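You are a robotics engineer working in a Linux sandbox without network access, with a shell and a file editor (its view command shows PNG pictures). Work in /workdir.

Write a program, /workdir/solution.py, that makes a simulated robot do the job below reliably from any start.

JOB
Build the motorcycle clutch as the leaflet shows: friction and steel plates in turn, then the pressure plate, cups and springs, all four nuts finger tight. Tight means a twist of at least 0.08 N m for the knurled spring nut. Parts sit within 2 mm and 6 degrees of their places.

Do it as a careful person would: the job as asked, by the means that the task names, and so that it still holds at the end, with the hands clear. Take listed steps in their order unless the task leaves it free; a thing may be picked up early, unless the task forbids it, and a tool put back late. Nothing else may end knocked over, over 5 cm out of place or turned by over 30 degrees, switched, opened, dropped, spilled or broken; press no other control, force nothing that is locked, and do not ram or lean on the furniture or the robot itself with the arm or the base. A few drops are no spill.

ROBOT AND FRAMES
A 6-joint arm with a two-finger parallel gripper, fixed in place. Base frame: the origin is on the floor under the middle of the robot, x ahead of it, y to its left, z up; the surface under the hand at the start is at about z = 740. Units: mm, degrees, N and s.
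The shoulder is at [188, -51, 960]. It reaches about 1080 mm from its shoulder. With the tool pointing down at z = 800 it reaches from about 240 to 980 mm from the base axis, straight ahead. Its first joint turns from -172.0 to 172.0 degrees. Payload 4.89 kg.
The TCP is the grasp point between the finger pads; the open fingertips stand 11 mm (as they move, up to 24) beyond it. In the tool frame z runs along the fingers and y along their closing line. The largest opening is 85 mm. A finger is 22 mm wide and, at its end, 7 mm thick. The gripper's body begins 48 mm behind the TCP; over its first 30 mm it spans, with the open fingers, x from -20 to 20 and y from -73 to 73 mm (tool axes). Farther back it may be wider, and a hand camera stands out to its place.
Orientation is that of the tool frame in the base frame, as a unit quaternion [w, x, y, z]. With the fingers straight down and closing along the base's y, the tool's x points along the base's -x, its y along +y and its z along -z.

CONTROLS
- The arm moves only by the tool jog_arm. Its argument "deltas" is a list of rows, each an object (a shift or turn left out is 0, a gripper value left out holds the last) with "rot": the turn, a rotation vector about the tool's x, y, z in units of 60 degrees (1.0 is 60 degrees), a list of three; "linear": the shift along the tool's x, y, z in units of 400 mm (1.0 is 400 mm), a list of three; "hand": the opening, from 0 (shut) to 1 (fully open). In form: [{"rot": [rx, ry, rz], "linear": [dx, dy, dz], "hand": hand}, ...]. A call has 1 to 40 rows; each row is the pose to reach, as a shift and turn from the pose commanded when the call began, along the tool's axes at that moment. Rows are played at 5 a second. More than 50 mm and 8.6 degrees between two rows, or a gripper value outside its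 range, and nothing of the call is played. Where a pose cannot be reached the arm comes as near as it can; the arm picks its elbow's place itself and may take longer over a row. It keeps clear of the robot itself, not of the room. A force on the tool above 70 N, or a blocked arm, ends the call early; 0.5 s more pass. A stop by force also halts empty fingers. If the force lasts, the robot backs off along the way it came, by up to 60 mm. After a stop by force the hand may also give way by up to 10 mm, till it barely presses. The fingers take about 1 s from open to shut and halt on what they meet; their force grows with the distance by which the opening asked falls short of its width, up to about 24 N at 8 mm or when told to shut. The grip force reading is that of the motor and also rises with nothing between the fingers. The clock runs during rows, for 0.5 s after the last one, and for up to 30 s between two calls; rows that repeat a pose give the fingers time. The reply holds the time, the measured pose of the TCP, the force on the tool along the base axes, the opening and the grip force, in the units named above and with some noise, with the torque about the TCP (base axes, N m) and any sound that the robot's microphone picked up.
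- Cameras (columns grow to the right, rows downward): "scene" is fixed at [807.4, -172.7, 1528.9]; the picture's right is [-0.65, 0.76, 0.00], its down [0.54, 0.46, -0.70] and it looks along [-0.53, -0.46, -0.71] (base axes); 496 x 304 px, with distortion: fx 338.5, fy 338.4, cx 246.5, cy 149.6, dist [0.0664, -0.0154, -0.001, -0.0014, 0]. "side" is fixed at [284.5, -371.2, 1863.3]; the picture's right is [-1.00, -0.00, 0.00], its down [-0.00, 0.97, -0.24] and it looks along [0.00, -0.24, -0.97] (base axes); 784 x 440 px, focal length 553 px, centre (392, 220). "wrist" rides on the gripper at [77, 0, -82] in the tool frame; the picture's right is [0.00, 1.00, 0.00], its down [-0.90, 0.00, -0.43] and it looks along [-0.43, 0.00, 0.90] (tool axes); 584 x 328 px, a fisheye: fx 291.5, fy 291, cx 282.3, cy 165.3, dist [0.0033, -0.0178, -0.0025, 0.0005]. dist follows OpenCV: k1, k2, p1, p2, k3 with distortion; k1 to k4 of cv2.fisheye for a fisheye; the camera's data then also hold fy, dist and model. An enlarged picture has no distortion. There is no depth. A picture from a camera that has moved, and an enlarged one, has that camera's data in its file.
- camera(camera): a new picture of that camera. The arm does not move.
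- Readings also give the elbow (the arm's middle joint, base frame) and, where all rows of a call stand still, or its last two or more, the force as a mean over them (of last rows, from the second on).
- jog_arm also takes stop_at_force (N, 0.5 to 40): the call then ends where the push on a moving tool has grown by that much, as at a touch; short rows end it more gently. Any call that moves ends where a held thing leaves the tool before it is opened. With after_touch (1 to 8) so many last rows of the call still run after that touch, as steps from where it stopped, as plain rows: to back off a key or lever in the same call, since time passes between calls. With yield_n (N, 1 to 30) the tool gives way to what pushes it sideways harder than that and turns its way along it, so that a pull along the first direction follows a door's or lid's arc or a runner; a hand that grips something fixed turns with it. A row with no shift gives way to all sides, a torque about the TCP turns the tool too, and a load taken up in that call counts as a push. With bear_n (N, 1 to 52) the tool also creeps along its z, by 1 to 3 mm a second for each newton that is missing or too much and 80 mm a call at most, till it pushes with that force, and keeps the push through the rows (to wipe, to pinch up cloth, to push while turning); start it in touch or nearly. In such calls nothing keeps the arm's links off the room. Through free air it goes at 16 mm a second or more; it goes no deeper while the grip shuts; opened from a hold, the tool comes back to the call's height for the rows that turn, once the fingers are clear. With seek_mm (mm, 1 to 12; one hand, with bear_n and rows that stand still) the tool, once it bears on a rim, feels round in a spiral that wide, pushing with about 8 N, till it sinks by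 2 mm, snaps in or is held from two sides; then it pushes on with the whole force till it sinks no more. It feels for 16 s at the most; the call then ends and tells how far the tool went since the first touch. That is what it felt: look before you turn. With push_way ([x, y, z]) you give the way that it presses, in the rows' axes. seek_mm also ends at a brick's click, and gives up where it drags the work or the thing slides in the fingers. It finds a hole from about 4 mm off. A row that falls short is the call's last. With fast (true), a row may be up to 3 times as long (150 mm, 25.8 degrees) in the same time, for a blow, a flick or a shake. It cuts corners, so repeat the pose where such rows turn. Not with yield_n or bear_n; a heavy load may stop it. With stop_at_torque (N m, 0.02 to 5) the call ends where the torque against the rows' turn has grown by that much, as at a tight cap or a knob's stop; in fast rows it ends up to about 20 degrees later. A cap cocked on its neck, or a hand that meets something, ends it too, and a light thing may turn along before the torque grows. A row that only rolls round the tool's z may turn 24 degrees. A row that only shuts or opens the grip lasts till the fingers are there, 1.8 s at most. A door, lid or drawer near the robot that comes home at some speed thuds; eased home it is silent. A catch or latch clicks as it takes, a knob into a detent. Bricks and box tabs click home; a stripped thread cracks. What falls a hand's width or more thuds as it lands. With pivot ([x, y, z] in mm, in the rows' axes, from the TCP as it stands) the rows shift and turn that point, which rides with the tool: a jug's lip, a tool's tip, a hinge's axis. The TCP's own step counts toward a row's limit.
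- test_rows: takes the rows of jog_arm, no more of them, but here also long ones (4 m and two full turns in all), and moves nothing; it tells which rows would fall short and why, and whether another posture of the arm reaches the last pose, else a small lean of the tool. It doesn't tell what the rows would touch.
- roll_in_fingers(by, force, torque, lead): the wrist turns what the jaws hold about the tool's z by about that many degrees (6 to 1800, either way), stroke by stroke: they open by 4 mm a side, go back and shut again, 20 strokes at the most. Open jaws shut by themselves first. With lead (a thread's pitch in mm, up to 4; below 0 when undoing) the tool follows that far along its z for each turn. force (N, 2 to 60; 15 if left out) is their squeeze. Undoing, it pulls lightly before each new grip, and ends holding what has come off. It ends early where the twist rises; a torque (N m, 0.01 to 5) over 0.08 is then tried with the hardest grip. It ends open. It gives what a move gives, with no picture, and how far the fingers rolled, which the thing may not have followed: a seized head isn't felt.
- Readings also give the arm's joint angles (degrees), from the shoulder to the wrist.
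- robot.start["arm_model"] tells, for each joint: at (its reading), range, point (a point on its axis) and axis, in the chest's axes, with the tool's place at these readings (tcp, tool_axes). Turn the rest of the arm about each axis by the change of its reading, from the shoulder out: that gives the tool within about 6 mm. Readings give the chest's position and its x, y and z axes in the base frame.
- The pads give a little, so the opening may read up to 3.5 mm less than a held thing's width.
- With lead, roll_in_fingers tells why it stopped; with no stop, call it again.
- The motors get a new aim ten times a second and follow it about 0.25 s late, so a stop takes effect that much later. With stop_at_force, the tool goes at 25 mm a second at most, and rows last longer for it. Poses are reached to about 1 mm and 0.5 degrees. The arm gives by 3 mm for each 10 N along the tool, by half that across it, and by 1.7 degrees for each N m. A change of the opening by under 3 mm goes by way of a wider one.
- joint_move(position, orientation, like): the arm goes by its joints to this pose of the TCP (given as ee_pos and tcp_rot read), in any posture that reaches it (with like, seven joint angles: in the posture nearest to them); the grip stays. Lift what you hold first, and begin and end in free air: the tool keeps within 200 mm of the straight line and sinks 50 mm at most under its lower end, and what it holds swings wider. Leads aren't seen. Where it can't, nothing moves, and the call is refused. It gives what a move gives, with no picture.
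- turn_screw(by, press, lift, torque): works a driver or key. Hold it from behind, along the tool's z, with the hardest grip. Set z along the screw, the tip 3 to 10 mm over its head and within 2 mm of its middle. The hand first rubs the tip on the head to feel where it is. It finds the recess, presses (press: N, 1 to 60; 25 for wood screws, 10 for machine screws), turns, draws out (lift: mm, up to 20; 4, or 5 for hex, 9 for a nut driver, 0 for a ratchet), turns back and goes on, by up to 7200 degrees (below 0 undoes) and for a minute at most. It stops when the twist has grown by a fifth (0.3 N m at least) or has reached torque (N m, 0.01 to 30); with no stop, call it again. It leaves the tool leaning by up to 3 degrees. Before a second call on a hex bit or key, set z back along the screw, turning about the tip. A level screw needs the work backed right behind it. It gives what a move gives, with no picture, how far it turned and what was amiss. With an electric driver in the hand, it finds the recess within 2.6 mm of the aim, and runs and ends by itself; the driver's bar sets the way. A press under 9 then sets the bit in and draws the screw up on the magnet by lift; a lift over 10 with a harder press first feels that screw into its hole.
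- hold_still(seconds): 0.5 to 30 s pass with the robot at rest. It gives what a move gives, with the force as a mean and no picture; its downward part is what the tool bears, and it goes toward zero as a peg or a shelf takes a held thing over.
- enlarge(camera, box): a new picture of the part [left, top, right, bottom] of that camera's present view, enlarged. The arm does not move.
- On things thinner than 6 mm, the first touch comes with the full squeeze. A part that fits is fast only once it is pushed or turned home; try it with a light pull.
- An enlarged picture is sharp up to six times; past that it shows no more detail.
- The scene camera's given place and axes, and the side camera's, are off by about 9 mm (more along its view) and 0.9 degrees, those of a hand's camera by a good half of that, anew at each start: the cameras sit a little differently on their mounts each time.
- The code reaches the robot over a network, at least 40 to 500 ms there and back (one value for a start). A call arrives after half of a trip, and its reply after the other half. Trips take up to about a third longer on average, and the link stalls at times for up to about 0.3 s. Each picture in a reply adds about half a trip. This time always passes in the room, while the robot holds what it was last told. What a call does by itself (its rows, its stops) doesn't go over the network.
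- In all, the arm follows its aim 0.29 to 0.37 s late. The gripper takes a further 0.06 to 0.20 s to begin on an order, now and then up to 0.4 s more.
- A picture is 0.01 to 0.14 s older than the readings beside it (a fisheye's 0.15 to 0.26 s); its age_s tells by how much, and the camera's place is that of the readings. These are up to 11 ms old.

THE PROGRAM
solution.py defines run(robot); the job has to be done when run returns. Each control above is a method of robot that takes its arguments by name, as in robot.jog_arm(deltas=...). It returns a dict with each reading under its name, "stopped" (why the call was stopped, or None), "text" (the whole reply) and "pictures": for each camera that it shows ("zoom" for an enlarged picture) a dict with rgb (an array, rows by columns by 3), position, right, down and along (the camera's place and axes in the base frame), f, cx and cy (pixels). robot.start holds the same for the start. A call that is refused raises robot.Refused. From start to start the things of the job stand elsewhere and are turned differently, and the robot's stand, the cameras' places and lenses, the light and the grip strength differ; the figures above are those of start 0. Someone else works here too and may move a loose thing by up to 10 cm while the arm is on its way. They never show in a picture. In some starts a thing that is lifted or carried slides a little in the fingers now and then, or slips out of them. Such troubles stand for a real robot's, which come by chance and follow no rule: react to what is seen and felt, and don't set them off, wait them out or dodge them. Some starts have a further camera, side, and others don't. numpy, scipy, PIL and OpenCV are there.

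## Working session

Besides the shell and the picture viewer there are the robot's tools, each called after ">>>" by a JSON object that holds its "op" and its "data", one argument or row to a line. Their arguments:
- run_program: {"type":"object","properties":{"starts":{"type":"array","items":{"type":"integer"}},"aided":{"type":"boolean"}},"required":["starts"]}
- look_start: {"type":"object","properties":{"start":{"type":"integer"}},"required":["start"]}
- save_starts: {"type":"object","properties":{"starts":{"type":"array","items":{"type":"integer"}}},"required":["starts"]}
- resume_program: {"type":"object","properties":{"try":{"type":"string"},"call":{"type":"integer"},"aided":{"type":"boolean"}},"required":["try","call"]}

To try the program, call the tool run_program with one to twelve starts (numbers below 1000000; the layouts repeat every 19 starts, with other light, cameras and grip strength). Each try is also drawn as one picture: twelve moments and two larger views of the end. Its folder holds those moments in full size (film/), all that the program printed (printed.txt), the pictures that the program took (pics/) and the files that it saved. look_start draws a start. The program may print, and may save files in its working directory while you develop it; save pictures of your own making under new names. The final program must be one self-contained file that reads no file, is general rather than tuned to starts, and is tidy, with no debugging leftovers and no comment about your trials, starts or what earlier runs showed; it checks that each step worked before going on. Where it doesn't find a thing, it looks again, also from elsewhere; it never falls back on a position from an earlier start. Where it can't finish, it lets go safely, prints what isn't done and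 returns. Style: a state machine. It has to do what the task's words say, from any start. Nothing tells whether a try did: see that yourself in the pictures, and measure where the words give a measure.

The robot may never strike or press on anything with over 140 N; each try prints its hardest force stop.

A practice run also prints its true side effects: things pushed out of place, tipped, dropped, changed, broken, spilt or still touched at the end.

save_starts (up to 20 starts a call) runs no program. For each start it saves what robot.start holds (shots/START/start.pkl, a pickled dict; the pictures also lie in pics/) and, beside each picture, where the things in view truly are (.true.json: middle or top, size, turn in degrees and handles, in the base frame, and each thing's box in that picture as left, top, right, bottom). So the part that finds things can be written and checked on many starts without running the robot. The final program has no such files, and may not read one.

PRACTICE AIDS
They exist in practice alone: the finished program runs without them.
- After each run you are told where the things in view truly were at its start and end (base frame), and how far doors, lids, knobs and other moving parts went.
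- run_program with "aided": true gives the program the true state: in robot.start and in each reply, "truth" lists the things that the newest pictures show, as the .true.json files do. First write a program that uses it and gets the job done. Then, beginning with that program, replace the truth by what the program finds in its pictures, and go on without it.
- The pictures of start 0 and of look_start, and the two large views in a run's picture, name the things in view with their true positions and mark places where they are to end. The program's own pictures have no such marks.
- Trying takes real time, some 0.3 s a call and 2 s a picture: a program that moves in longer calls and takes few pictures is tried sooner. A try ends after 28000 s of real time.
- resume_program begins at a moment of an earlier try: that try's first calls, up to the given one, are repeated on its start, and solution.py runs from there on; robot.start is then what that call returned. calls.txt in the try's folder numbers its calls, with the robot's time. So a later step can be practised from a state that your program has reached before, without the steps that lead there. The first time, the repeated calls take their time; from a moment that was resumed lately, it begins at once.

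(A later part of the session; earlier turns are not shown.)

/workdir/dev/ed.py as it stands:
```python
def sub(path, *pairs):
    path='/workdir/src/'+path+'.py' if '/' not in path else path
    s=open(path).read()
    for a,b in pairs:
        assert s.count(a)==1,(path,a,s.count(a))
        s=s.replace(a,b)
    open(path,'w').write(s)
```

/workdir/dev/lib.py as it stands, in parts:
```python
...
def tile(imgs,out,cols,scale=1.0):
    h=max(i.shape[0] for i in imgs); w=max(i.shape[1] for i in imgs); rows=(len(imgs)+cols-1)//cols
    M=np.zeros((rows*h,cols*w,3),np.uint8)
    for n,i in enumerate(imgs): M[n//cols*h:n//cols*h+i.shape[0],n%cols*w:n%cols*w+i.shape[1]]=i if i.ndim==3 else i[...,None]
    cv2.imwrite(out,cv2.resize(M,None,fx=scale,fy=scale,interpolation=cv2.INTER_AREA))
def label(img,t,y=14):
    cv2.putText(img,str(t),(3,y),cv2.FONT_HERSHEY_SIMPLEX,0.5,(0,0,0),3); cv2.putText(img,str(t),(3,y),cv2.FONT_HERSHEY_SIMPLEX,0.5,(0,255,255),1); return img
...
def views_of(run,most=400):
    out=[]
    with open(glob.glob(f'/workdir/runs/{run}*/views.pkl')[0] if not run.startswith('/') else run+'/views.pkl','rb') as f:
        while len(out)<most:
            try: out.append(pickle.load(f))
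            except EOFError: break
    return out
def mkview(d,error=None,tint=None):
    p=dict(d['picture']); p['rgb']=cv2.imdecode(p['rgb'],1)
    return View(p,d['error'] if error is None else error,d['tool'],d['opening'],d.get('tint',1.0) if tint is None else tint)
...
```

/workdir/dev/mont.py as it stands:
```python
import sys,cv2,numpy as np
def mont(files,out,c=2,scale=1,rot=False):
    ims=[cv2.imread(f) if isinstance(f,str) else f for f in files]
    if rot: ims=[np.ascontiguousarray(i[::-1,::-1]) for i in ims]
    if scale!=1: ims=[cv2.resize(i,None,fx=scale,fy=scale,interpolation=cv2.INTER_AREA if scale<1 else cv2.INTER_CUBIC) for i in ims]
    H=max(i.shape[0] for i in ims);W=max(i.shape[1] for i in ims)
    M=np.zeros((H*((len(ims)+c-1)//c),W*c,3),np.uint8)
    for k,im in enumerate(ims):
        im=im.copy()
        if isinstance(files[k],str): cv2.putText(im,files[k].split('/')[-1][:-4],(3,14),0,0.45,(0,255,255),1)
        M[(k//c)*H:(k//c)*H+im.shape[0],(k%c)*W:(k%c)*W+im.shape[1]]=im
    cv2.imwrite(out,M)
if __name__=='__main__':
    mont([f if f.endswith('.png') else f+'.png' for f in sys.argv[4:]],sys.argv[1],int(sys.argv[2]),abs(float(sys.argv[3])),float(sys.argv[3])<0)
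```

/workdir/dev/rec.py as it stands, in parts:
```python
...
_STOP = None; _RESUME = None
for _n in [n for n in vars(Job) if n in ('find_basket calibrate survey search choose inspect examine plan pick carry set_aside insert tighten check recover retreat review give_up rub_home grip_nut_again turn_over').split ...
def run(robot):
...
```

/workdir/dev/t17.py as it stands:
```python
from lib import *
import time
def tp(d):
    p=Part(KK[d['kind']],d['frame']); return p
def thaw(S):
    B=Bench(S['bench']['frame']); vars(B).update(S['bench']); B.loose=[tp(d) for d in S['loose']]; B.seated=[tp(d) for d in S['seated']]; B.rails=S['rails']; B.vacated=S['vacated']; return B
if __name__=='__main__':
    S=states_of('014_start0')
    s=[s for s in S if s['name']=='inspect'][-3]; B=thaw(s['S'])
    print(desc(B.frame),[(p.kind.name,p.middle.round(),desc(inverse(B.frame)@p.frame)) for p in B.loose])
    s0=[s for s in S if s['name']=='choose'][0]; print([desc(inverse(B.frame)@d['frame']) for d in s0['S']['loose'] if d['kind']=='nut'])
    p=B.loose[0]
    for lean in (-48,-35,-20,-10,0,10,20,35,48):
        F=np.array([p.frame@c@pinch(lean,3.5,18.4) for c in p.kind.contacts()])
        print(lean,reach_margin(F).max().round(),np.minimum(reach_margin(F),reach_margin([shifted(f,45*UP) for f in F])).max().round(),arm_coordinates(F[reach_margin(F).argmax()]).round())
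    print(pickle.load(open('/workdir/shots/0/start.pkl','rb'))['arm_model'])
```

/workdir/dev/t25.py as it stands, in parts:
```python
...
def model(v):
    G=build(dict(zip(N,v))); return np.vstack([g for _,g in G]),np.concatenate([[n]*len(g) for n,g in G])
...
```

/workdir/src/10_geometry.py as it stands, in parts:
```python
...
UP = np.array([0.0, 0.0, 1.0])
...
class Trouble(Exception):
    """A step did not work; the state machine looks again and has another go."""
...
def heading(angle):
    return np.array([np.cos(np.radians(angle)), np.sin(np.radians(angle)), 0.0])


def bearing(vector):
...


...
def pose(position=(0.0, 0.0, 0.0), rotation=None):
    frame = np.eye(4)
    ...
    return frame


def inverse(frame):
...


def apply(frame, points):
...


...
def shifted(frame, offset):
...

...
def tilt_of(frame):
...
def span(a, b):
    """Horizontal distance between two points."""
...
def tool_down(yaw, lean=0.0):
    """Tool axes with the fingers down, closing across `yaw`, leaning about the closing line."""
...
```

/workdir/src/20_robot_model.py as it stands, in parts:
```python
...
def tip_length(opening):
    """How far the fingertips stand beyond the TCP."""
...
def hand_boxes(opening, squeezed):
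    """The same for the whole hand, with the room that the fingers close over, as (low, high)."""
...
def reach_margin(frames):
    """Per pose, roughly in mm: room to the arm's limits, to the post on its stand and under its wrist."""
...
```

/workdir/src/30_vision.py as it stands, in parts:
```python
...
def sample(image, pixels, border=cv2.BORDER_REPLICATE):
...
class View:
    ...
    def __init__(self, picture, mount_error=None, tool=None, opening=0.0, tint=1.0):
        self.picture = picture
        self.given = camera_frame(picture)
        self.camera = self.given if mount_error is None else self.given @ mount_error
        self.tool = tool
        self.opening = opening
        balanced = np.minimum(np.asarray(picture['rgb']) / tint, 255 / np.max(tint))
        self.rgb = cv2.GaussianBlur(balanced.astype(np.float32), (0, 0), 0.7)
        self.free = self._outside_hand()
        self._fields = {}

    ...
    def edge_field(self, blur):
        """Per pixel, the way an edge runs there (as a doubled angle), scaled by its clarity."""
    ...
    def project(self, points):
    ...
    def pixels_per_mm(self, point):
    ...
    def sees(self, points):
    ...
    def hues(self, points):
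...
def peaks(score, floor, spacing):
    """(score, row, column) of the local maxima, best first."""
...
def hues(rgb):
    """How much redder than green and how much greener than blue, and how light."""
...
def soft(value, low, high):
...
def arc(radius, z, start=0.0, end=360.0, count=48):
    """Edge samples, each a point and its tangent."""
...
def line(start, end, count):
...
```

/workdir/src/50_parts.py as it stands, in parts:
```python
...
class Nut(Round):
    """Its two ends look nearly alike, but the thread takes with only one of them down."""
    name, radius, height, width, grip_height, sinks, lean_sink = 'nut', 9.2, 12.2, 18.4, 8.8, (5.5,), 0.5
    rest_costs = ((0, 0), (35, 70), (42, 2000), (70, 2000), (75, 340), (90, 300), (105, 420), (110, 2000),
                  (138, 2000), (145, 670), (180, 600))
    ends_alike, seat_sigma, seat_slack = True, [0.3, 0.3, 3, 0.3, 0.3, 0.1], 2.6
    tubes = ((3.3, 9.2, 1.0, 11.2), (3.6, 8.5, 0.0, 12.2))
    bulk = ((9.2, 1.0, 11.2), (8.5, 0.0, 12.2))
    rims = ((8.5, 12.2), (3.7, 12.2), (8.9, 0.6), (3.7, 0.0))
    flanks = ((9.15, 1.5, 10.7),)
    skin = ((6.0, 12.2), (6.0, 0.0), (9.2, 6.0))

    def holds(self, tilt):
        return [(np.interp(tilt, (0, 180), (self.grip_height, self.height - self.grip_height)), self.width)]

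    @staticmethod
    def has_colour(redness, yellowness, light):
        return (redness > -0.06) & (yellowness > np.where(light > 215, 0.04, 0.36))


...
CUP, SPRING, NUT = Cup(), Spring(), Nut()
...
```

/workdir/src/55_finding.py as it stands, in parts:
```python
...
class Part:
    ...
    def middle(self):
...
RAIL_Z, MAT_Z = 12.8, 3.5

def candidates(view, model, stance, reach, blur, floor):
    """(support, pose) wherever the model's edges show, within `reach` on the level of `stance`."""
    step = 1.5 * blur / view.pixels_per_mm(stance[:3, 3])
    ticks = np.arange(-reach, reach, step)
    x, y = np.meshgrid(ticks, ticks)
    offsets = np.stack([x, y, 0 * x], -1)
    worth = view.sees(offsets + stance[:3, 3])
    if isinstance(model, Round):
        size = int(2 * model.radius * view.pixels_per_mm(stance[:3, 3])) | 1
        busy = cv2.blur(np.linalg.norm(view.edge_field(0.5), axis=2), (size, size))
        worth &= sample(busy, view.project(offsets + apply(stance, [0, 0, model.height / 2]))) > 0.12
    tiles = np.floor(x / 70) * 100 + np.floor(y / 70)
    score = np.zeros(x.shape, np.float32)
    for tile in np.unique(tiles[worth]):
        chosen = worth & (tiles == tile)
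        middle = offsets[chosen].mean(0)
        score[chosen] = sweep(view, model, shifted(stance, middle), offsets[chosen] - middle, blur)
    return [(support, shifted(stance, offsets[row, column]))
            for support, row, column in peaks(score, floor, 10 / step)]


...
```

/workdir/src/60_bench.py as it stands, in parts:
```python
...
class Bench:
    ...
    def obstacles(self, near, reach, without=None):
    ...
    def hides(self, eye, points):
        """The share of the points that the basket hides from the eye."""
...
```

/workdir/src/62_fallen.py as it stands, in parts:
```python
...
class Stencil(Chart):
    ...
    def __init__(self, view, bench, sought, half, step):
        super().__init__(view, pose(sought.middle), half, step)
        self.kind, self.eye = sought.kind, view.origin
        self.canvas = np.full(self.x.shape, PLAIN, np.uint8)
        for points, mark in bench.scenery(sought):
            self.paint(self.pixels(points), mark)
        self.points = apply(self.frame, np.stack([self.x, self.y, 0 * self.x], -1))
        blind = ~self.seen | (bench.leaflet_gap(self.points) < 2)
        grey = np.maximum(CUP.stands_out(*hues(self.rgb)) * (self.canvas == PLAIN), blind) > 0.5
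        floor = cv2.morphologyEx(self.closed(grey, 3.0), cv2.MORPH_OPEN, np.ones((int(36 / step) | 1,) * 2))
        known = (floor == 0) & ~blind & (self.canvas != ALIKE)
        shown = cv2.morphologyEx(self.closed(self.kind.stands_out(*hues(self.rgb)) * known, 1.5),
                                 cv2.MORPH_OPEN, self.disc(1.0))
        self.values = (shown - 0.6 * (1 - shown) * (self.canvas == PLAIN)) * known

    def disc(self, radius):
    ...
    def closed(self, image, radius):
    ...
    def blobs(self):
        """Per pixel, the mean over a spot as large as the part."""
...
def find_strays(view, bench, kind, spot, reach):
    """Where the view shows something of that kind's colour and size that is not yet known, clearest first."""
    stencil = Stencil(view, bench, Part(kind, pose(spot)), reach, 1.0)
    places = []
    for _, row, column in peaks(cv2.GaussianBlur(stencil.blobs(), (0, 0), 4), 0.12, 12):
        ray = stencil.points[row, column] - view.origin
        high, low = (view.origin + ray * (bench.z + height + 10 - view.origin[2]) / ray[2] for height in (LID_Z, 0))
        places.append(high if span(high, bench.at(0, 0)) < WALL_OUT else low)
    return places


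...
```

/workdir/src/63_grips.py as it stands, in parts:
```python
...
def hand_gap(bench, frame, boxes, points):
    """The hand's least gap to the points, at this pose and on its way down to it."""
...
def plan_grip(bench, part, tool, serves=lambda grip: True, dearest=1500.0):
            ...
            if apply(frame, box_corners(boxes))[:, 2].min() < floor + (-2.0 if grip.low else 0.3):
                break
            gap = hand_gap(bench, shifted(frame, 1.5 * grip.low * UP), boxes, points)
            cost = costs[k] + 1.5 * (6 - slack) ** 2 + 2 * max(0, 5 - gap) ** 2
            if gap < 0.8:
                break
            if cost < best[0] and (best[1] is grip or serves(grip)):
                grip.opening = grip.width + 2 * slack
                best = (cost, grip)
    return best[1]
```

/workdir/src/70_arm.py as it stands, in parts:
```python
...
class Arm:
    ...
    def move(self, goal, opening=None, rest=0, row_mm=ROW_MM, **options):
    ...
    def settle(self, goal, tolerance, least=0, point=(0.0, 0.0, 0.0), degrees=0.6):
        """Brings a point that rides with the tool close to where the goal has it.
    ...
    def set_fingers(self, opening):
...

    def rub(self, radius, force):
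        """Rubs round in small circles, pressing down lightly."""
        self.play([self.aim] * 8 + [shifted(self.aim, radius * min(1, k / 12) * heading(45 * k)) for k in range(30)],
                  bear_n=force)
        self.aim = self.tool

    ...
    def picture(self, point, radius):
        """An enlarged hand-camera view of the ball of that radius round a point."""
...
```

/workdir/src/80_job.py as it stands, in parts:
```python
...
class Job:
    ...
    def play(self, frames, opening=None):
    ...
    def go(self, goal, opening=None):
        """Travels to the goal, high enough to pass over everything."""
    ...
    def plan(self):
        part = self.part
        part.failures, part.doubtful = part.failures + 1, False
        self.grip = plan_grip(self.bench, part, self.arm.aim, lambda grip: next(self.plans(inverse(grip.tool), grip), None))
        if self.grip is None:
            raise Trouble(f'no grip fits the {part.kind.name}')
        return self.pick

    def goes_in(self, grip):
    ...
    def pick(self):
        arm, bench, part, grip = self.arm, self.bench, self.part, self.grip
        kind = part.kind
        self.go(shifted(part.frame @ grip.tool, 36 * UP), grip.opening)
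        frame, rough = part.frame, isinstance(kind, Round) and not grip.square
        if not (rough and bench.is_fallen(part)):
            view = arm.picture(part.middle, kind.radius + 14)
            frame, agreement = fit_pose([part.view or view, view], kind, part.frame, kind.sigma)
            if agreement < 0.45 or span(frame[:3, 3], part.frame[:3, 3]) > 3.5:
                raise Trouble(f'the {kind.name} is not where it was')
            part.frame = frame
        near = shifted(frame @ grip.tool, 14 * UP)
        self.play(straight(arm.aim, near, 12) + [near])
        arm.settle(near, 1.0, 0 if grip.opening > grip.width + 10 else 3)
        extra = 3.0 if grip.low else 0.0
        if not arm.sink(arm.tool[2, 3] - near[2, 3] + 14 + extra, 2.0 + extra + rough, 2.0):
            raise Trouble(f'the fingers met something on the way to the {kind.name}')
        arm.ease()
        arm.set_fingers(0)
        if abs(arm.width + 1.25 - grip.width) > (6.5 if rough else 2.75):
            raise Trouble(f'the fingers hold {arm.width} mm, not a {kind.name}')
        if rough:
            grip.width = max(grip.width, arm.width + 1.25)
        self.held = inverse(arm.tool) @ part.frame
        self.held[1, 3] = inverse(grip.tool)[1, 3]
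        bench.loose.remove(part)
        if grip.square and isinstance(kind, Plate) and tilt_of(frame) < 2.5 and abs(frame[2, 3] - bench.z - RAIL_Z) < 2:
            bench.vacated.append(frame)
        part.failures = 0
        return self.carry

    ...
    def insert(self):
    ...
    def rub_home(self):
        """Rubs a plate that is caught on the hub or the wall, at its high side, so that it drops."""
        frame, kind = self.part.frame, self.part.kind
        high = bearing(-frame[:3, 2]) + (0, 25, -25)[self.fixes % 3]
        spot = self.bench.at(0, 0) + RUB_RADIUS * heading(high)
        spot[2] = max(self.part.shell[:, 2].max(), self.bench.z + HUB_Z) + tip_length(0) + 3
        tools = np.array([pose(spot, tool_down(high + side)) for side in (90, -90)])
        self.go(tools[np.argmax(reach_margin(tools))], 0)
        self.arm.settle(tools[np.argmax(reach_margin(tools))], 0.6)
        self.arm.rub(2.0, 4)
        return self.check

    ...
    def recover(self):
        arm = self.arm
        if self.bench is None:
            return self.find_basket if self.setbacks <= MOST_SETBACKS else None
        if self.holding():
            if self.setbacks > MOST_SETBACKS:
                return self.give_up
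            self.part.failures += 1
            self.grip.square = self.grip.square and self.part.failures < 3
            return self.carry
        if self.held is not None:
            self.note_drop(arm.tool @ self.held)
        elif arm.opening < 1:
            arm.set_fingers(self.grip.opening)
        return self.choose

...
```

View /workdir/v/a.png

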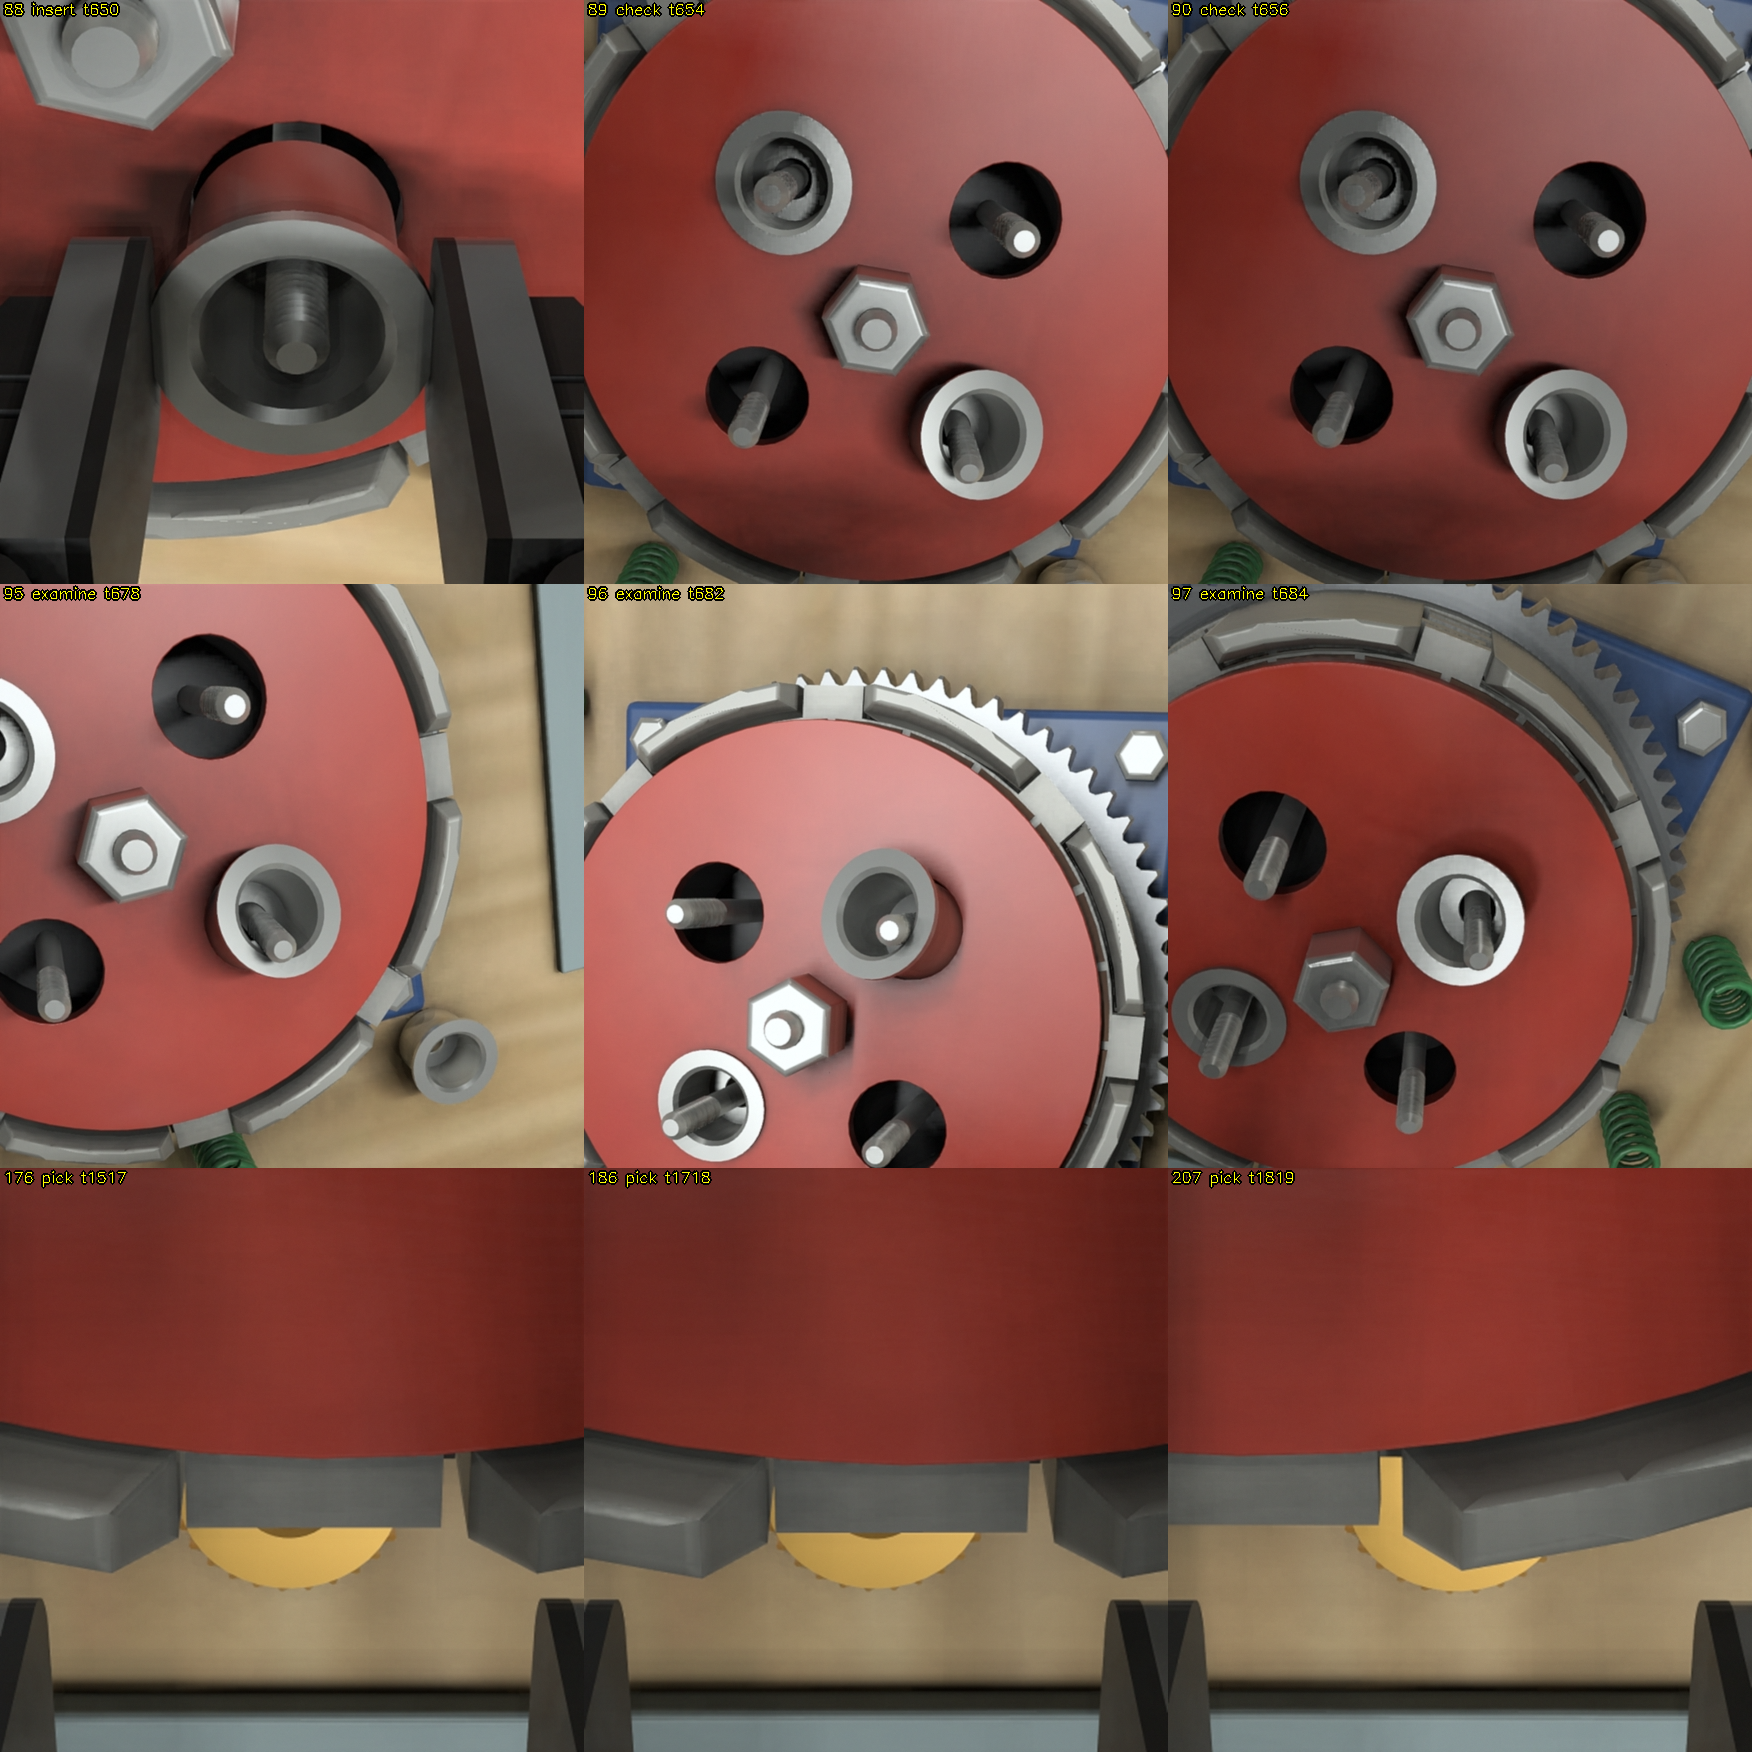

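View /workdir/v/b.png

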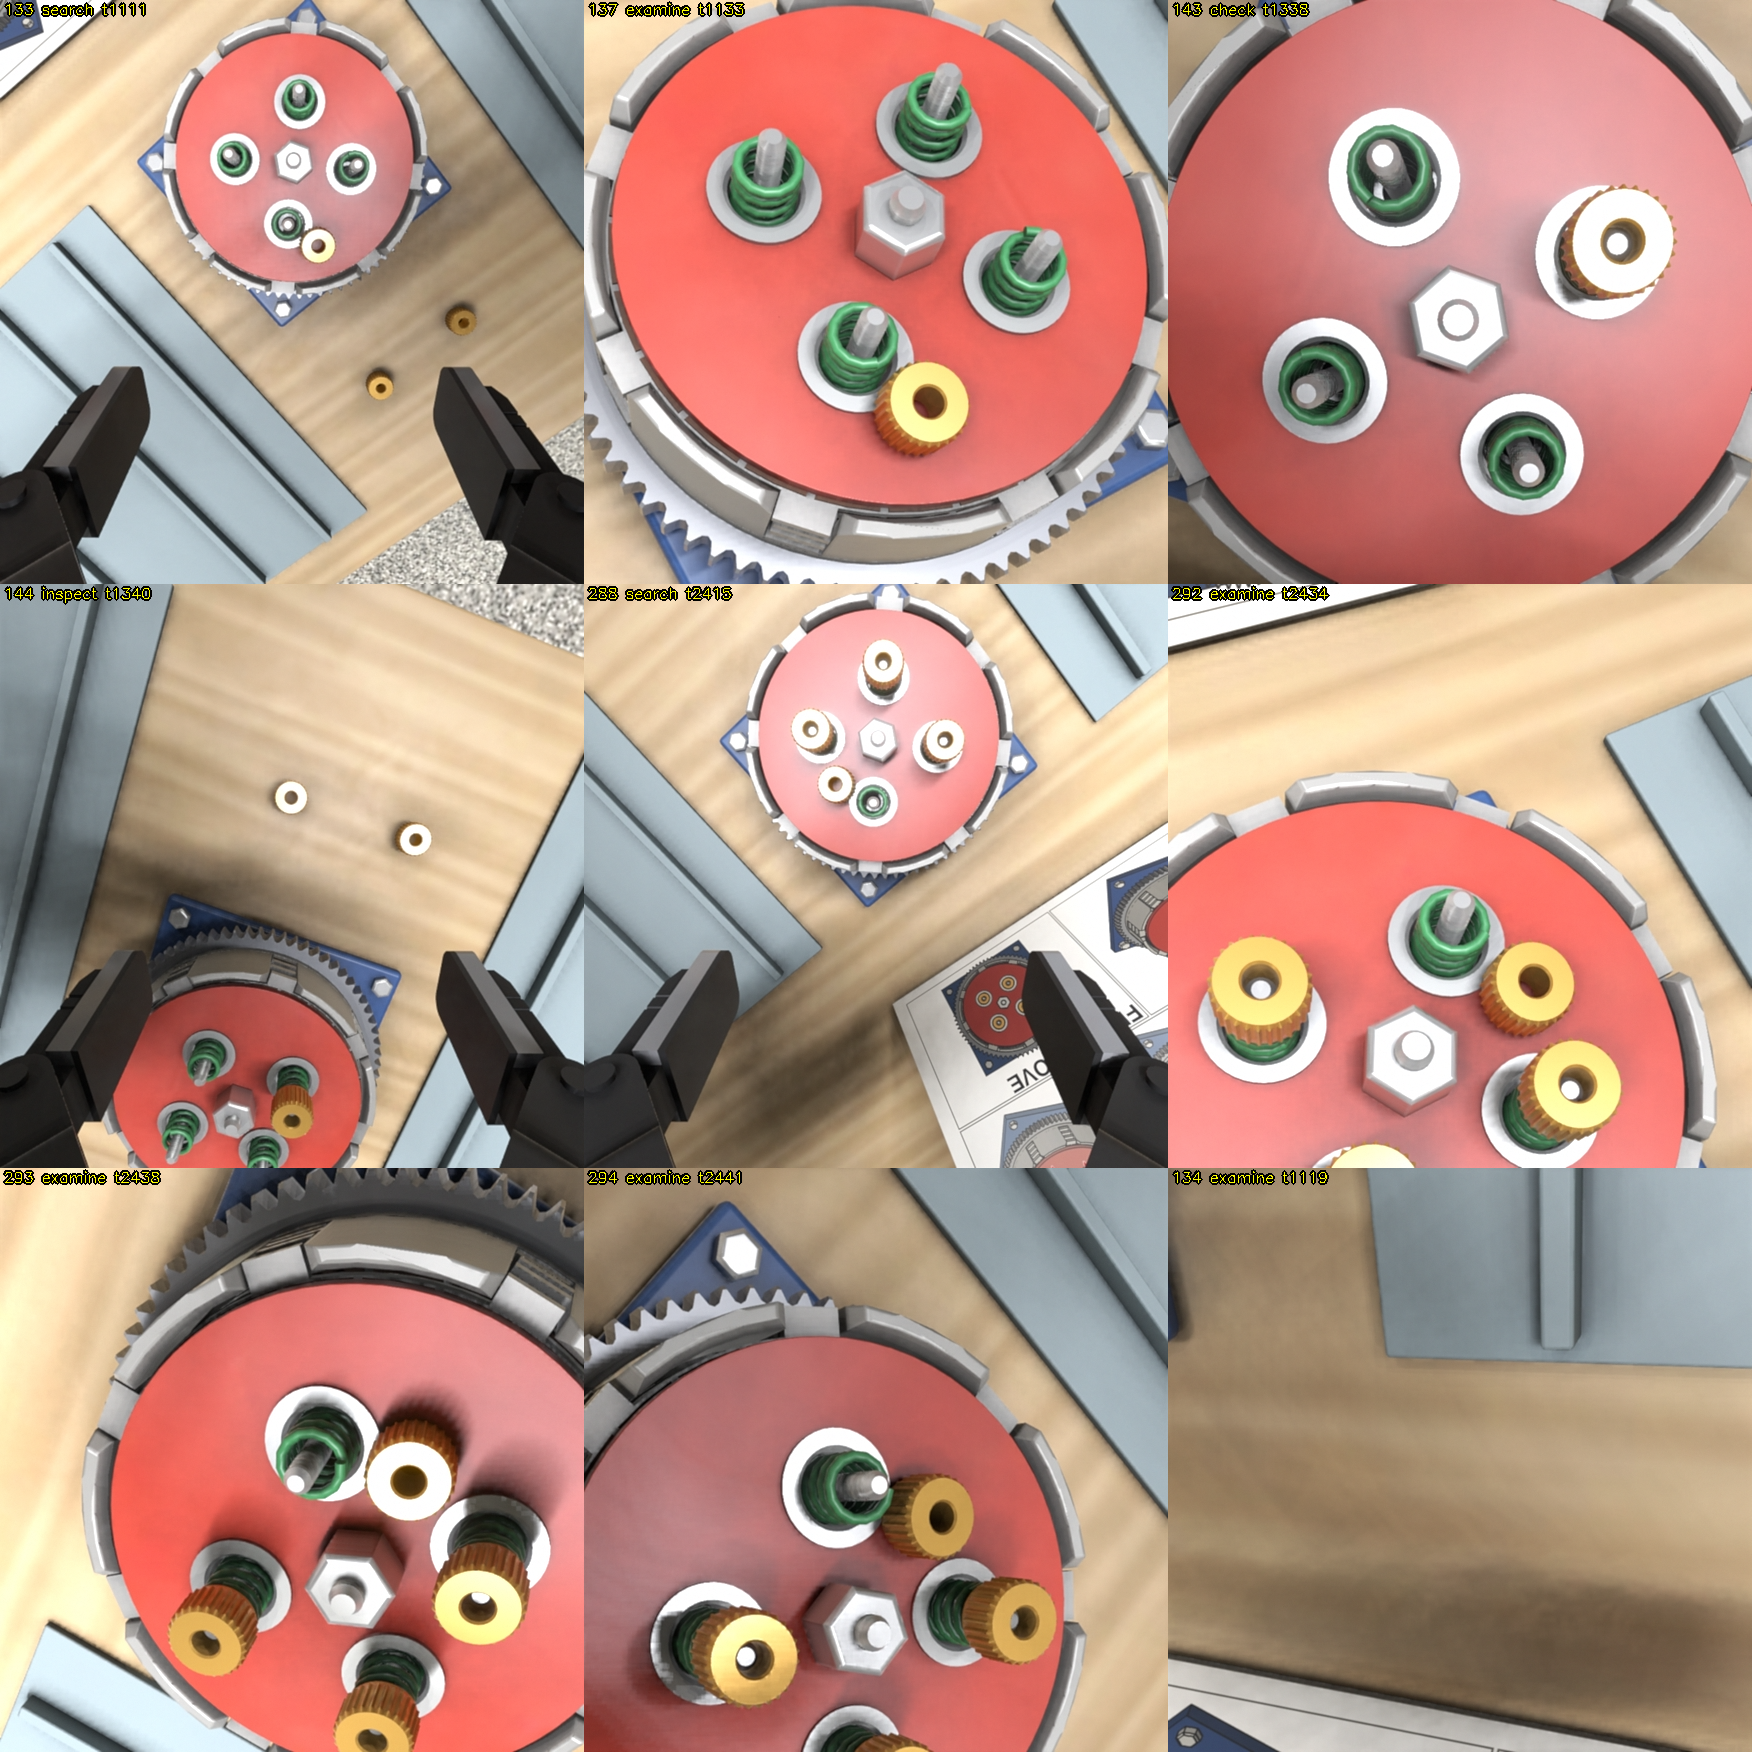

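```bash
cd /workdir/runs; for d in 01[2-9]* 02*; do [ -f $d/log.txt ] && awk -v d=$d '/inspect #/{n=$4 " " $5} /left the tool|slipped out/{print d, n, $0}' $d/log.txt; done | cut -c1-140; ls -d 01[2-9]* 02* | wc -l; sed -n '400,406p;425,429p' 022_start15/trace.txt | cut -c1-220; grep -A12 "c392 " 022_start15/log.txt | cut -c1-150
```

```text
014_start0 #2 friction carry: stopped in row 7: the held thing left the tool; the commanded pose is now the measured one
014_start6 #4 friction carry: stopped in row 8: the held thing left the tool; the commanded pose is now the measured one
017_start4 #8 cup carry: stopped in row 4: the held thing left the tool; the commanded pose is now the measured one
017_start4 #8 cup carry: the cup slipped out
017_start4 #8 cup carry: stopped in row 4: the held thing left the tool; the commanded pose is now the measured one
017_start4 #8 cup carry: the cup slipped out
017_start7 #3 steel carry: the steel plate slipped out
017_start7 #4 friction carry: stopped in row 8: the held thing left the tool; the commanded pose is now the measured one
017_start7 #8 cup set_aside: stopped in row 5: the held thing left the tool; the commanded pose is now the measured one
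017_start7 #8 cup carry: stopped in row 4: the held thing left the tool; the commanded pose is now the measured one
017_start7 #8 cup carry: the cup slipped out
017_start7 #8 cup carry: the cup slipped out
017_start8 #8 cup set_aside: stopped in row 5: the held thing left the tool; the commanded pose is now the measured one
017_start8 #8 cup set_aside: the cup slipped out
019_start15 #5 pressure carry: stopped in row 7: the held thing left the tool; the commanded pose is now the measured one
019_start15 #7 pressure carry: the pressure plate slipped out
019_start17 #3 pressure carry: stopped in row 16: the held thing left the tool; the commanded pose is now the measured one
019_start17 #3 steel carry: stopped in row 8: the held thing left the tool; the commanded pose is now the measured one
022_start16 #3 pressure carry: stopped in row 2: the held thing left the tool; the commanded pose is now the measured one
022_start16 #3 pressure carry: stopped in row 10: the held thing left the tool; the commanded pose is now the measured one
37
400 insert jog_arm time_s=644.5 ee_pos=[227.8, -761.6, 840.2] contact_force=[-0.4, 0.6, -0.5] ft_torque=[0.0, -0.01, 0.02] grip_width=26.1
401 insert jog_arm time_s=645.8 ee_pos=[226.3, -762.3, 840.7] contact_force=[0.2, 0.5, -0.9] ft_torque=[0.03, -0.01, 0.03] grip_width=26.1
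402 insert jog_arm time_s=647.1 ee_pos=[226.3, -762.2, 840.7] contact_force=[0.2, 0.5, -1.0] ft_torque=[-0.02, 0.01, 0.02] grip_width=26.1
403 insert jog_arm time_s=648.4 ee_pos=[226.3, -762.0, 840.3] contact_force=[-0.7, 0.0, -0.8] ft_torque=[0.03, 0.0, 0.03] grip_width=26.1
404 insert jog_arm time_s=649.6 ee_pos=[226.5, -761.7, 840.0] contact_force=[0.5, -0.1, 0.2] ft_torque=[0.01, -0.01, -0.02] grip_width=26.1
405 insert enlarge 
406 insert jog_arm time_s=651.5 ee_pos=[226.6, -761.8, 840.0] contact_force=[0.2, -0.1, 0.2] ft_torque=[-0.01, 0.01, 0.0] grip_width=34.2
425 examine enlarge 
426 pick jog_arm time_s=696.3 ee_pos=[229.9, -761.3, 868.4] contact_force=[-0.2, 0.3, 0.4] ft_torque=[0.0, 0.0, 0.01] grip_width=38.4
427 pick jog_arm time_s=697.5 ee_pos=[229.9, -761.6, 846.3] contact_force=[0.2, 0.2, 0.0] ft_torque=[0.01, 0.01, -0.02] grip_width=38.4
428 pick jog_arm time_s=700.0 ee_pos=[230.6, -761.9, 832.6] contact_force=[0.4, 0.2, 0.2] ft_torque=[-0.01, 0.0, 0.01] grip_width=38.4
429 pick jog_arm time_s=702.1 ee_pos=[225.6, -764.0, 837.2] contact_force=[-10.3, -4.1, 7.4] ft_torque=[-0.06, 0.09, 0.02] grip_width=8.5
[c392 t634] insert 
    fit see_held v86 d [-0.11 -0.06 -0.1 ] [ 0.  0. -0.] a0.81
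    fit see_held v87 d [ 0.01 -0.04  0.01] [0.  0.1 0. ] a0.83
   lowered True [-0.51 -0.05  0.03] [-0.3  1.1 -0.3]
    fit see_held v88 d [ 0.05  0.08 -0.05] [-0.1  0.  -0. ] a0.79
    fit see_held v88 d [ 0.05  0.11 -0.06] [-0.2  0.  -0. ] a0.80
    fit see_held v88 d [ 0.1   0.11 -0.1 ] [-0.2  0.1  0.1] a0.80
   release [-0.14 -0.21 14.99 -0.15  0.01 -0.03]
[c406 t652] check 
   sits cup (0.1 -0.1 0.4 y0.0 t0.1) a0.32 c0.69
   sits cup (0.4 0.3 -0.8 y0.0 t0.2) a0.36 c0.63
check: the cup does not sit in its place
[c411 t656] recover 
```

```bash
cd /workdir/dev; cat > t36.py <<'EOF'
# hue scatter of wood and nuts
from lib import *
import matplotlib; matplotlib.use('Agg')
EOF
python3 t36.py 2>&1 | tail -1; cat > t36.py <<'EOF'
from lib import *
from t17 import thaw
runs=sys.argv[1:]; ims=[]
for run in runs:
    D=views_of(run,1000); W=[];N=[];F=[]
    for d in D:
        S=d['state']
        if not S or d['tag'] not in('inspect','examine','search','check') or len(S['seated'])<16: continue
        v=mkview(d); B=thaw(S); rng=np.random.default_rng(0)
        P=apply(B.frame,np.c_[rng.uniform(-90,90,300),rng.uniform(110,260,300),np.zeros(300)])
        P=P[v.sees(P)&np.array([all(span(p,q.middle)>30 for q in B.loose) for p in P])]
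        if len(P) and B.hides(v.origin,P)==0: W.append(np.stack(v.hues(P),1))
        for q in B.loose+B.seated:
            if q.kind is NUT and tilt_of(q.frame)<3:
                P=apply(q.frame,arc(6.2,12.2,count=16)[:,:3]); P=P[v.sees(P)]
                if len(P): N.append(np.stack(v.hues(P),1))
                e=apply(inverse(q.frame),v.origin)
                if np.hypot(*e[:2])>0.3*e[2]:
                    P=apply(q.frame,arc(9.1,6.2,bearing(e)-50,bearing(e)+50,count=16)[:,:3]); P=P[v.sees(P)]
                    if len(P): F.append(np.stack(v.hues(P),1))
    im=np.full((300,440,3),255,np.uint8)
    for y in np.arange(0,1.3,0.2): cv2.line(im,(int(20+y*300),0),(int(20+y*300),300),(220,220,220))
    for A,c in ((W,(255,0,0)),(F,(0,160,0)),(N,(0,0,255))):
        if A:
            for r,y,l in np.vstack(A)[:6000]: cv2.circle(im,(int(20+y*300),int(280-l)),1,c,-1)
    ims.append(label(im,run,295))
tile(ims,'/workdir/v/a.png',4)
EOF
python3 t36.py 022_start16 022_start15 021_start1 021_start2 018_start9 018_start10 018_start11 018_start12
```

```text
ModuleNotFoundError: No module named 'matplotlib'
```

View /workdir/v/a.png

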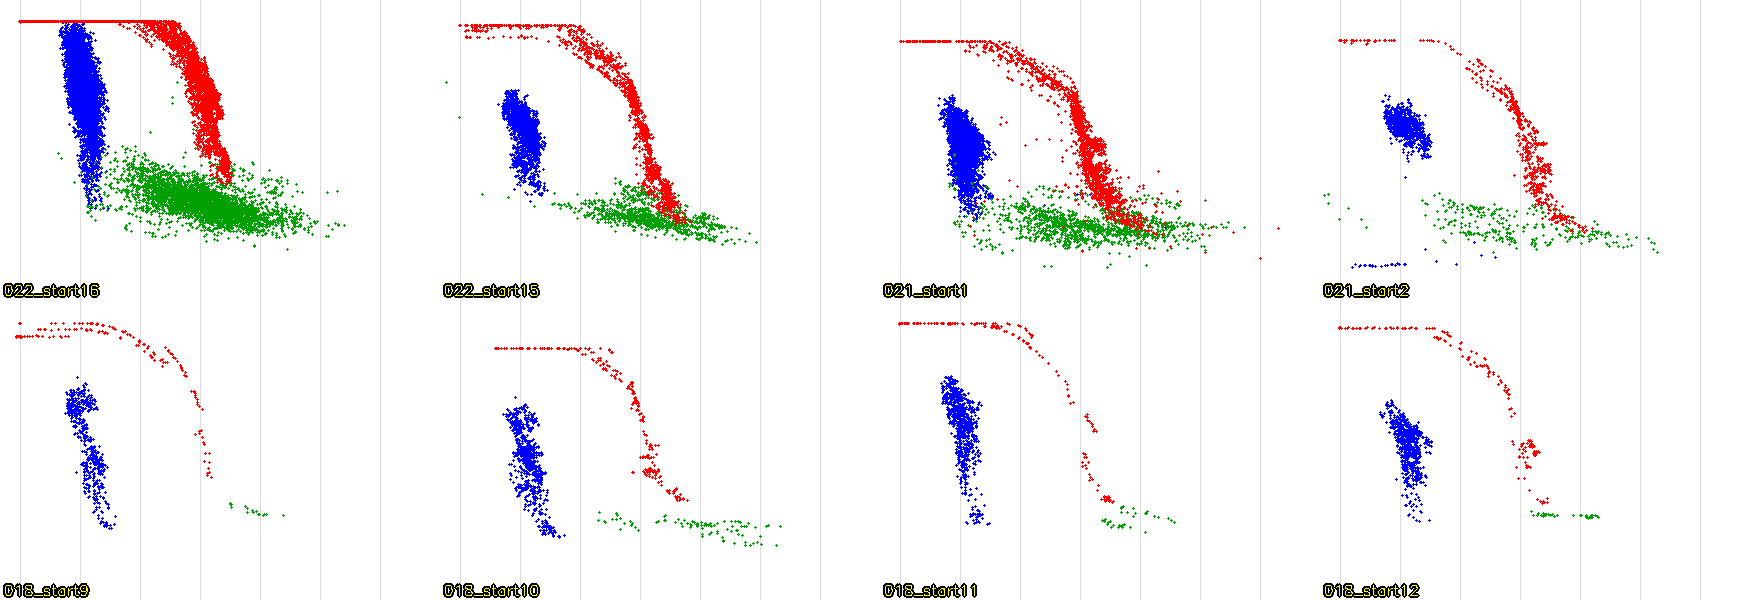

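```bash
cd /workdir/dev; grep -n "_Z\b.*=\|_Z,.*=\|GEAR_R.*=" ../src/40_basket.py; cat > /tmp/e2.py <<'EOF'
import sys; sys.path.insert(0,'/workdir/dev')
from ed import sub
sub('30_vision',
("""        balanced = np.minimum(np.asarray(picture['rgb']) / tint, 255 / np.max(tint))
""","""        balanced = np.minimum(np.asarray(picture['rgb']) * np.max(tint) / tint, 255)
"""))
sub('50_parts',
("""    skin = ((6.0, 12.2), (6.0, 0.0), (9.2, 6.0))
""","""    skin = ((6.0, 12.2), (3.5, 12.0), (8.9, 11.7), (6.0, 0.0), (9.2, 6.0))
"""),
("""        return (redness > -0.06) & (yellowness > np.where(light > 215, 0.04, 0.36))
""","""        return (redness > -0.06) & (yellowness > np.where(light > 225, 0.04, 0.36))

    def stands_out(self, redness, yellowness, light):
        return (redness > -0.06) * soft(yellowness, 0.31, 0.39)
"""))
sub('62_fallen',
("""        shown = cv2.morphologyEx(self.closed(self.kind.stands_out(*hues(self.rgb)) * known, 1.5),
                                 cv2.MORPH_OPEN, self.disc(1.0))
""","""        shown = self.closed(self.kind.stands_out(*hues(self.rgb)) * known, 1.5)
        glare = (self.rgb[..., 1] > 250) * cv2.dilate(shown, self.disc(4.0))
        shown = cv2.morphologyEx(np.maximum(shown, glare), cv2.MORPH_OPEN, self.disc(1.0))
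"""),
("""    for _, row, column in peaks(cv2.GaussianBlur(stencil.blobs(), (0, 0), 4), 0.12, 12):
        ray""","""    for _, row, column in peaks(cv2.GaussianBlur(stencil.blobs(), (0, 0), 4), 0.12, 12):
        if not busy(view, stencil.points[row, column][None], 2 * kind.radius)[0]:
            continue
        ray"""))
sub('55_finding',
("""def candidates(view, model, stance, reach, blur, floor):
""","""def busy(view, points, size):
    \"\"\"Per point, whether the view has as many edges there as a small part of that size shows.\"\"\"
    pixels = int(size * view.pixels_per_mm(points.reshape(-1, 3).mean(0))) | 1
    return sample(cv2.blur(np.linalg.norm(view.edge_field(0.5), axis=2), (pixels, pixels)), view.project(points)) > 0.12


def candidates(view, model, stance, reach, blur, floor):
"""),
("""        size = int(2 * model.radius * view.pixels_per_mm(stance[:3, 3])) | 1
        busy = cv2.blur(np.linalg.norm(view.edge_field(0.5), axis=2), (size, size))
        worth &= sample(busy, view.project(offsets + apply(stance, [0, 0, model.height / 2]))) > 0.12
""","""        worth &= busy(view, offsets + apply(stance, [0, 0, model.height / 2]), 2 * model.radius)
"""))
sub('63_grips',
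("""                best = (cost, grip)
    return best[1]
""","""                best = (cost, grip)
    return best[1]


def plan_drag(bench, part, length=20.0):
    \"\"\"Where the shut fingers can press on a hemmed-in part, and the way along which they draw it into the open.\"\"\"
    shell, boxes, shares = part.shell, hand_boxes(0, 0), (0.0, 0.25, 0.5, 0.75, 1.0)
    points = bench.obstacles(part.middle, 150, part)
    walls = cKDTree(points[points[:, 2] > shell[:, 2].min() + 2.5])
    ways = sorted((length * heading(yaw) for yaw in range(0, 360, 15)),
                  key=lambda way: -sum(walls.query(shell + share * way, distance_upper_bound=30)[0].min() for share in shares))
    top = np.r_[part.middle[:2], shell[:, 2].max() + tip_length(0)]
    for way, ahead, yaw in itertools.product(ways[part.failures % 3::2][:4], (0.0, 0.25, 0.45), range(0, 360, 15)):
        frames = [pose(top + (ahead + share) * way, tool_down(yaw)) for share in shares]
        if reach_margin(frames).min() > 3 and all(hand_gap(bench, frame, boxes, points) > 1.5 for frame in frames):
            return frames[0], way
    raise Trouble(f'the {part.kind.name} cannot be got at')
"""))
sub('70_arm',
("""    def rub(self, radius, force):
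        \"\"\"Rubs round in small circles, pressing down lightly.\"\"\"
        self.play([self.aim] * 8 + [shifted(self.aim, radius * min(1, k / 12) * heading(45 * k)) for k in range(30)],
                  bear_n=force)
""","""    def rub(self, shifts):
        \"\"\"Comes down on what is just below, and makes these shifts while pressing on it lightly.\"\"\"
        self.play([self.aim] * 8 + [shifted(self.aim, shift) for shift in shifts], bear_n=4)
"""))
sub('80_job',
("""        self.arm.rub(2.0, 4)
""","""        self.arm.rub([min(2.0, k / 6) * heading(45 * k) for k in range(30)])
"""),
("""        if self.grip is None:
            raise Trouble(f'no grip fits the {part.kind.name}')
        return self.pick
""","""        return self.drag if self.grip is None else self.pick

    def drag(self):
        \"\"\"Draws a part that no grip fits a little way into the open.\"\"\"
        part = self.part
        start, way = plan_drag(self.bench, part)
        self.go(shifted(start, 16 * UP), 0)
        self.arm.settle(shifted(start, 16 * UP), 0.7)
        self.arm.move(shifted(self.arm.aim, -14 * UP), row_mm=2, stop_at_force=5)
        self.arm.rub(np.outer(np.linspace(0, 1, 14), way))
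        part.frame, part.view, part.doubtful = shifted(part.frame, 0.7 * way), None, True
        self.setbacks += 1
        return self.choose
"""),
("""            if agreement < 0.45 or span(frame[:3, 3], part.frame[:3, 3]) > 3.5:
                raise Trouble(f'the {kind.name} is not where it was')
            part.frame = frame
""","""            if agreement > 0.45 and span(frame[:3, 3], part.frame[:3, 3]) < 3.5:
                part.frame = frame
            elif bench.hides(view.origin, part.shell[::9]) < 0.3 or not isinstance(kind, Round):
                raise Trouble(f'the {kind.name} is not where it was')
"""),
("""        frame, rough = part.frame, isinstance(kind, Round) and not grip.square
""","""        rough = isinstance(kind, Round) and not grip.square
"""),
("""        near = shifted(frame @ grip.tool, 14 * UP)
""","""        near = shifted(part.frame @ grip.tool, 14 * UP)
"""),
("""        if grip.square and isinstance(kind, Plate) and tilt_of(frame) < 2.5 and abs(frame[2, 3] - bench.z - RAIL_Z) < 2:
            bench.vacated.append(frame)
""","""        on_rails = tilt_of(part.frame) < 2.5 and abs(part.frame[2, 3] - bench.z - RAIL_Z) < 2
        if grip.square and isinstance(kind, Plate) and on_rails:
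            bench.vacated.append(part.frame)
"""),
("""        elif arm.opening < 1:
            arm.set_fingers(self.grip.opening)
""","""        elif arm.opening < 1 and self.grip:
            arm.set_fingers(self.grip.opening)
"""))
EOF
python3 /tmp/e2.py; sed -i 's/grip_nut_again turn_over/grip_nut_again turn_over drag/' rec.py; grep -n "light" ../src/*.py | cut -c1-160; sed -n '/def tint_of/,/^$/p' ../src/40_basket.py
```

```text
5:FLOOR_Z, HUB_Z, WALL_Z, STUD_Z = 32.1, 55.1, 61.6, 81.8
8:BASE_HALF, BASE_Z, GEAR_R, GEAR_Z, STUD_CIRCLE = 75.0, 7.0, 80.0, 27.0, 31.0
47:                              around([arc(1.8, STUD_Z, count=8) + [STUD_CIRCLE, 0, 0, 0, 0, 0]], 4, 45)])
../src/30_vision.py:75:            light = cv2.GaussianBlur(np.log(self.rgb + 20), (0, 0), 0.8)
../src/30_vision.py:76:            gx, gy = cv2.Sobel(light, -1, 1, 0) / 8, cv2.Sobel(light, -1, 0, 1) / 8
../src/30_vision.py:134:    """How much redder than green and how much greener than blue, and how light."""
../src/40_basket.py:58:    light = chart.rgb.mean(2)
../src/40_basket.py:65:    level = mean_over(light, (r > 110) & (r < 150)) + 1
../src/40_basket.py:67:    plate = soft(blue - red, 0.0, 0.12) * soft(blue - green, 0.0, 0.06) * soft(light / level, 0.9, 0.7)
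../src/50_parts.py:33:    def has_colour(redness, yellowness, light):
../src/50_parts.py:66:    def has_colour(redness, yellowness, light):
../src/50_parts.py:109:    def has_colour(redness, yellowness, light):
../src/50_parts.py:129:    def stands_out(self, redness, yellowness, light):
../src/50_parts.py:131:        return 1.0 * self.has_colour(redness, yellowness, light)
../src/50_parts.py:171:    def stands_out(self, redness, yellowness, light):
../src/50_parts.py:191:    def has_colour(redness, yellowness, light):
../src/50_parts.py:216:    def has_colour(redness, yellowness, light):
../src/50_parts.py:217:        return (redness > -0.06) & (yellowness > np.where(light > 225, 0.04, 0.36))
../src/50_parts.py:219:    def stands_out(self, redness, yellowness, light):
../src/55_finding.py:106:def is_wood(redness, yellowness, light):
../src/55_finding.py:110:def is_mat(redness, yellowness, light):
../src/55_finding.py:180:    """Per column of a grid of points on a mat: how clearly it runs along a light ridge."""
../src/55_finding.py:185:        light, seen = np.log(rgb.mean(2) + 10), is_mat(*hues(rgb)) * sample(view.free, pixels, cv2.BORDER_CONSTANT)
../src/55_finding.py:186:        ridge = light - np.maximum(np.roll(light, half_width, 1), np.roll(light, -half_width, 1))
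../src/70_arm.py:157:        """Comes down on what is just below, and makes these shifts while pressing on it lightly."""
def tint_of(views, fits):
    """The camera's colour cast, from the basket's bare metal floor."""
    colours = np.vstack([sample(view.rgb, view.project(apply(fit, unhidden(
        arc(57.0, FLOOR_Z), apply(inverse(fit), view.origin), inside_basket)[:, :3])))
        for view, fit in zip(views, fits)])
    return np.median(colours / colours.mean(1, keepdims=True), 0)
```

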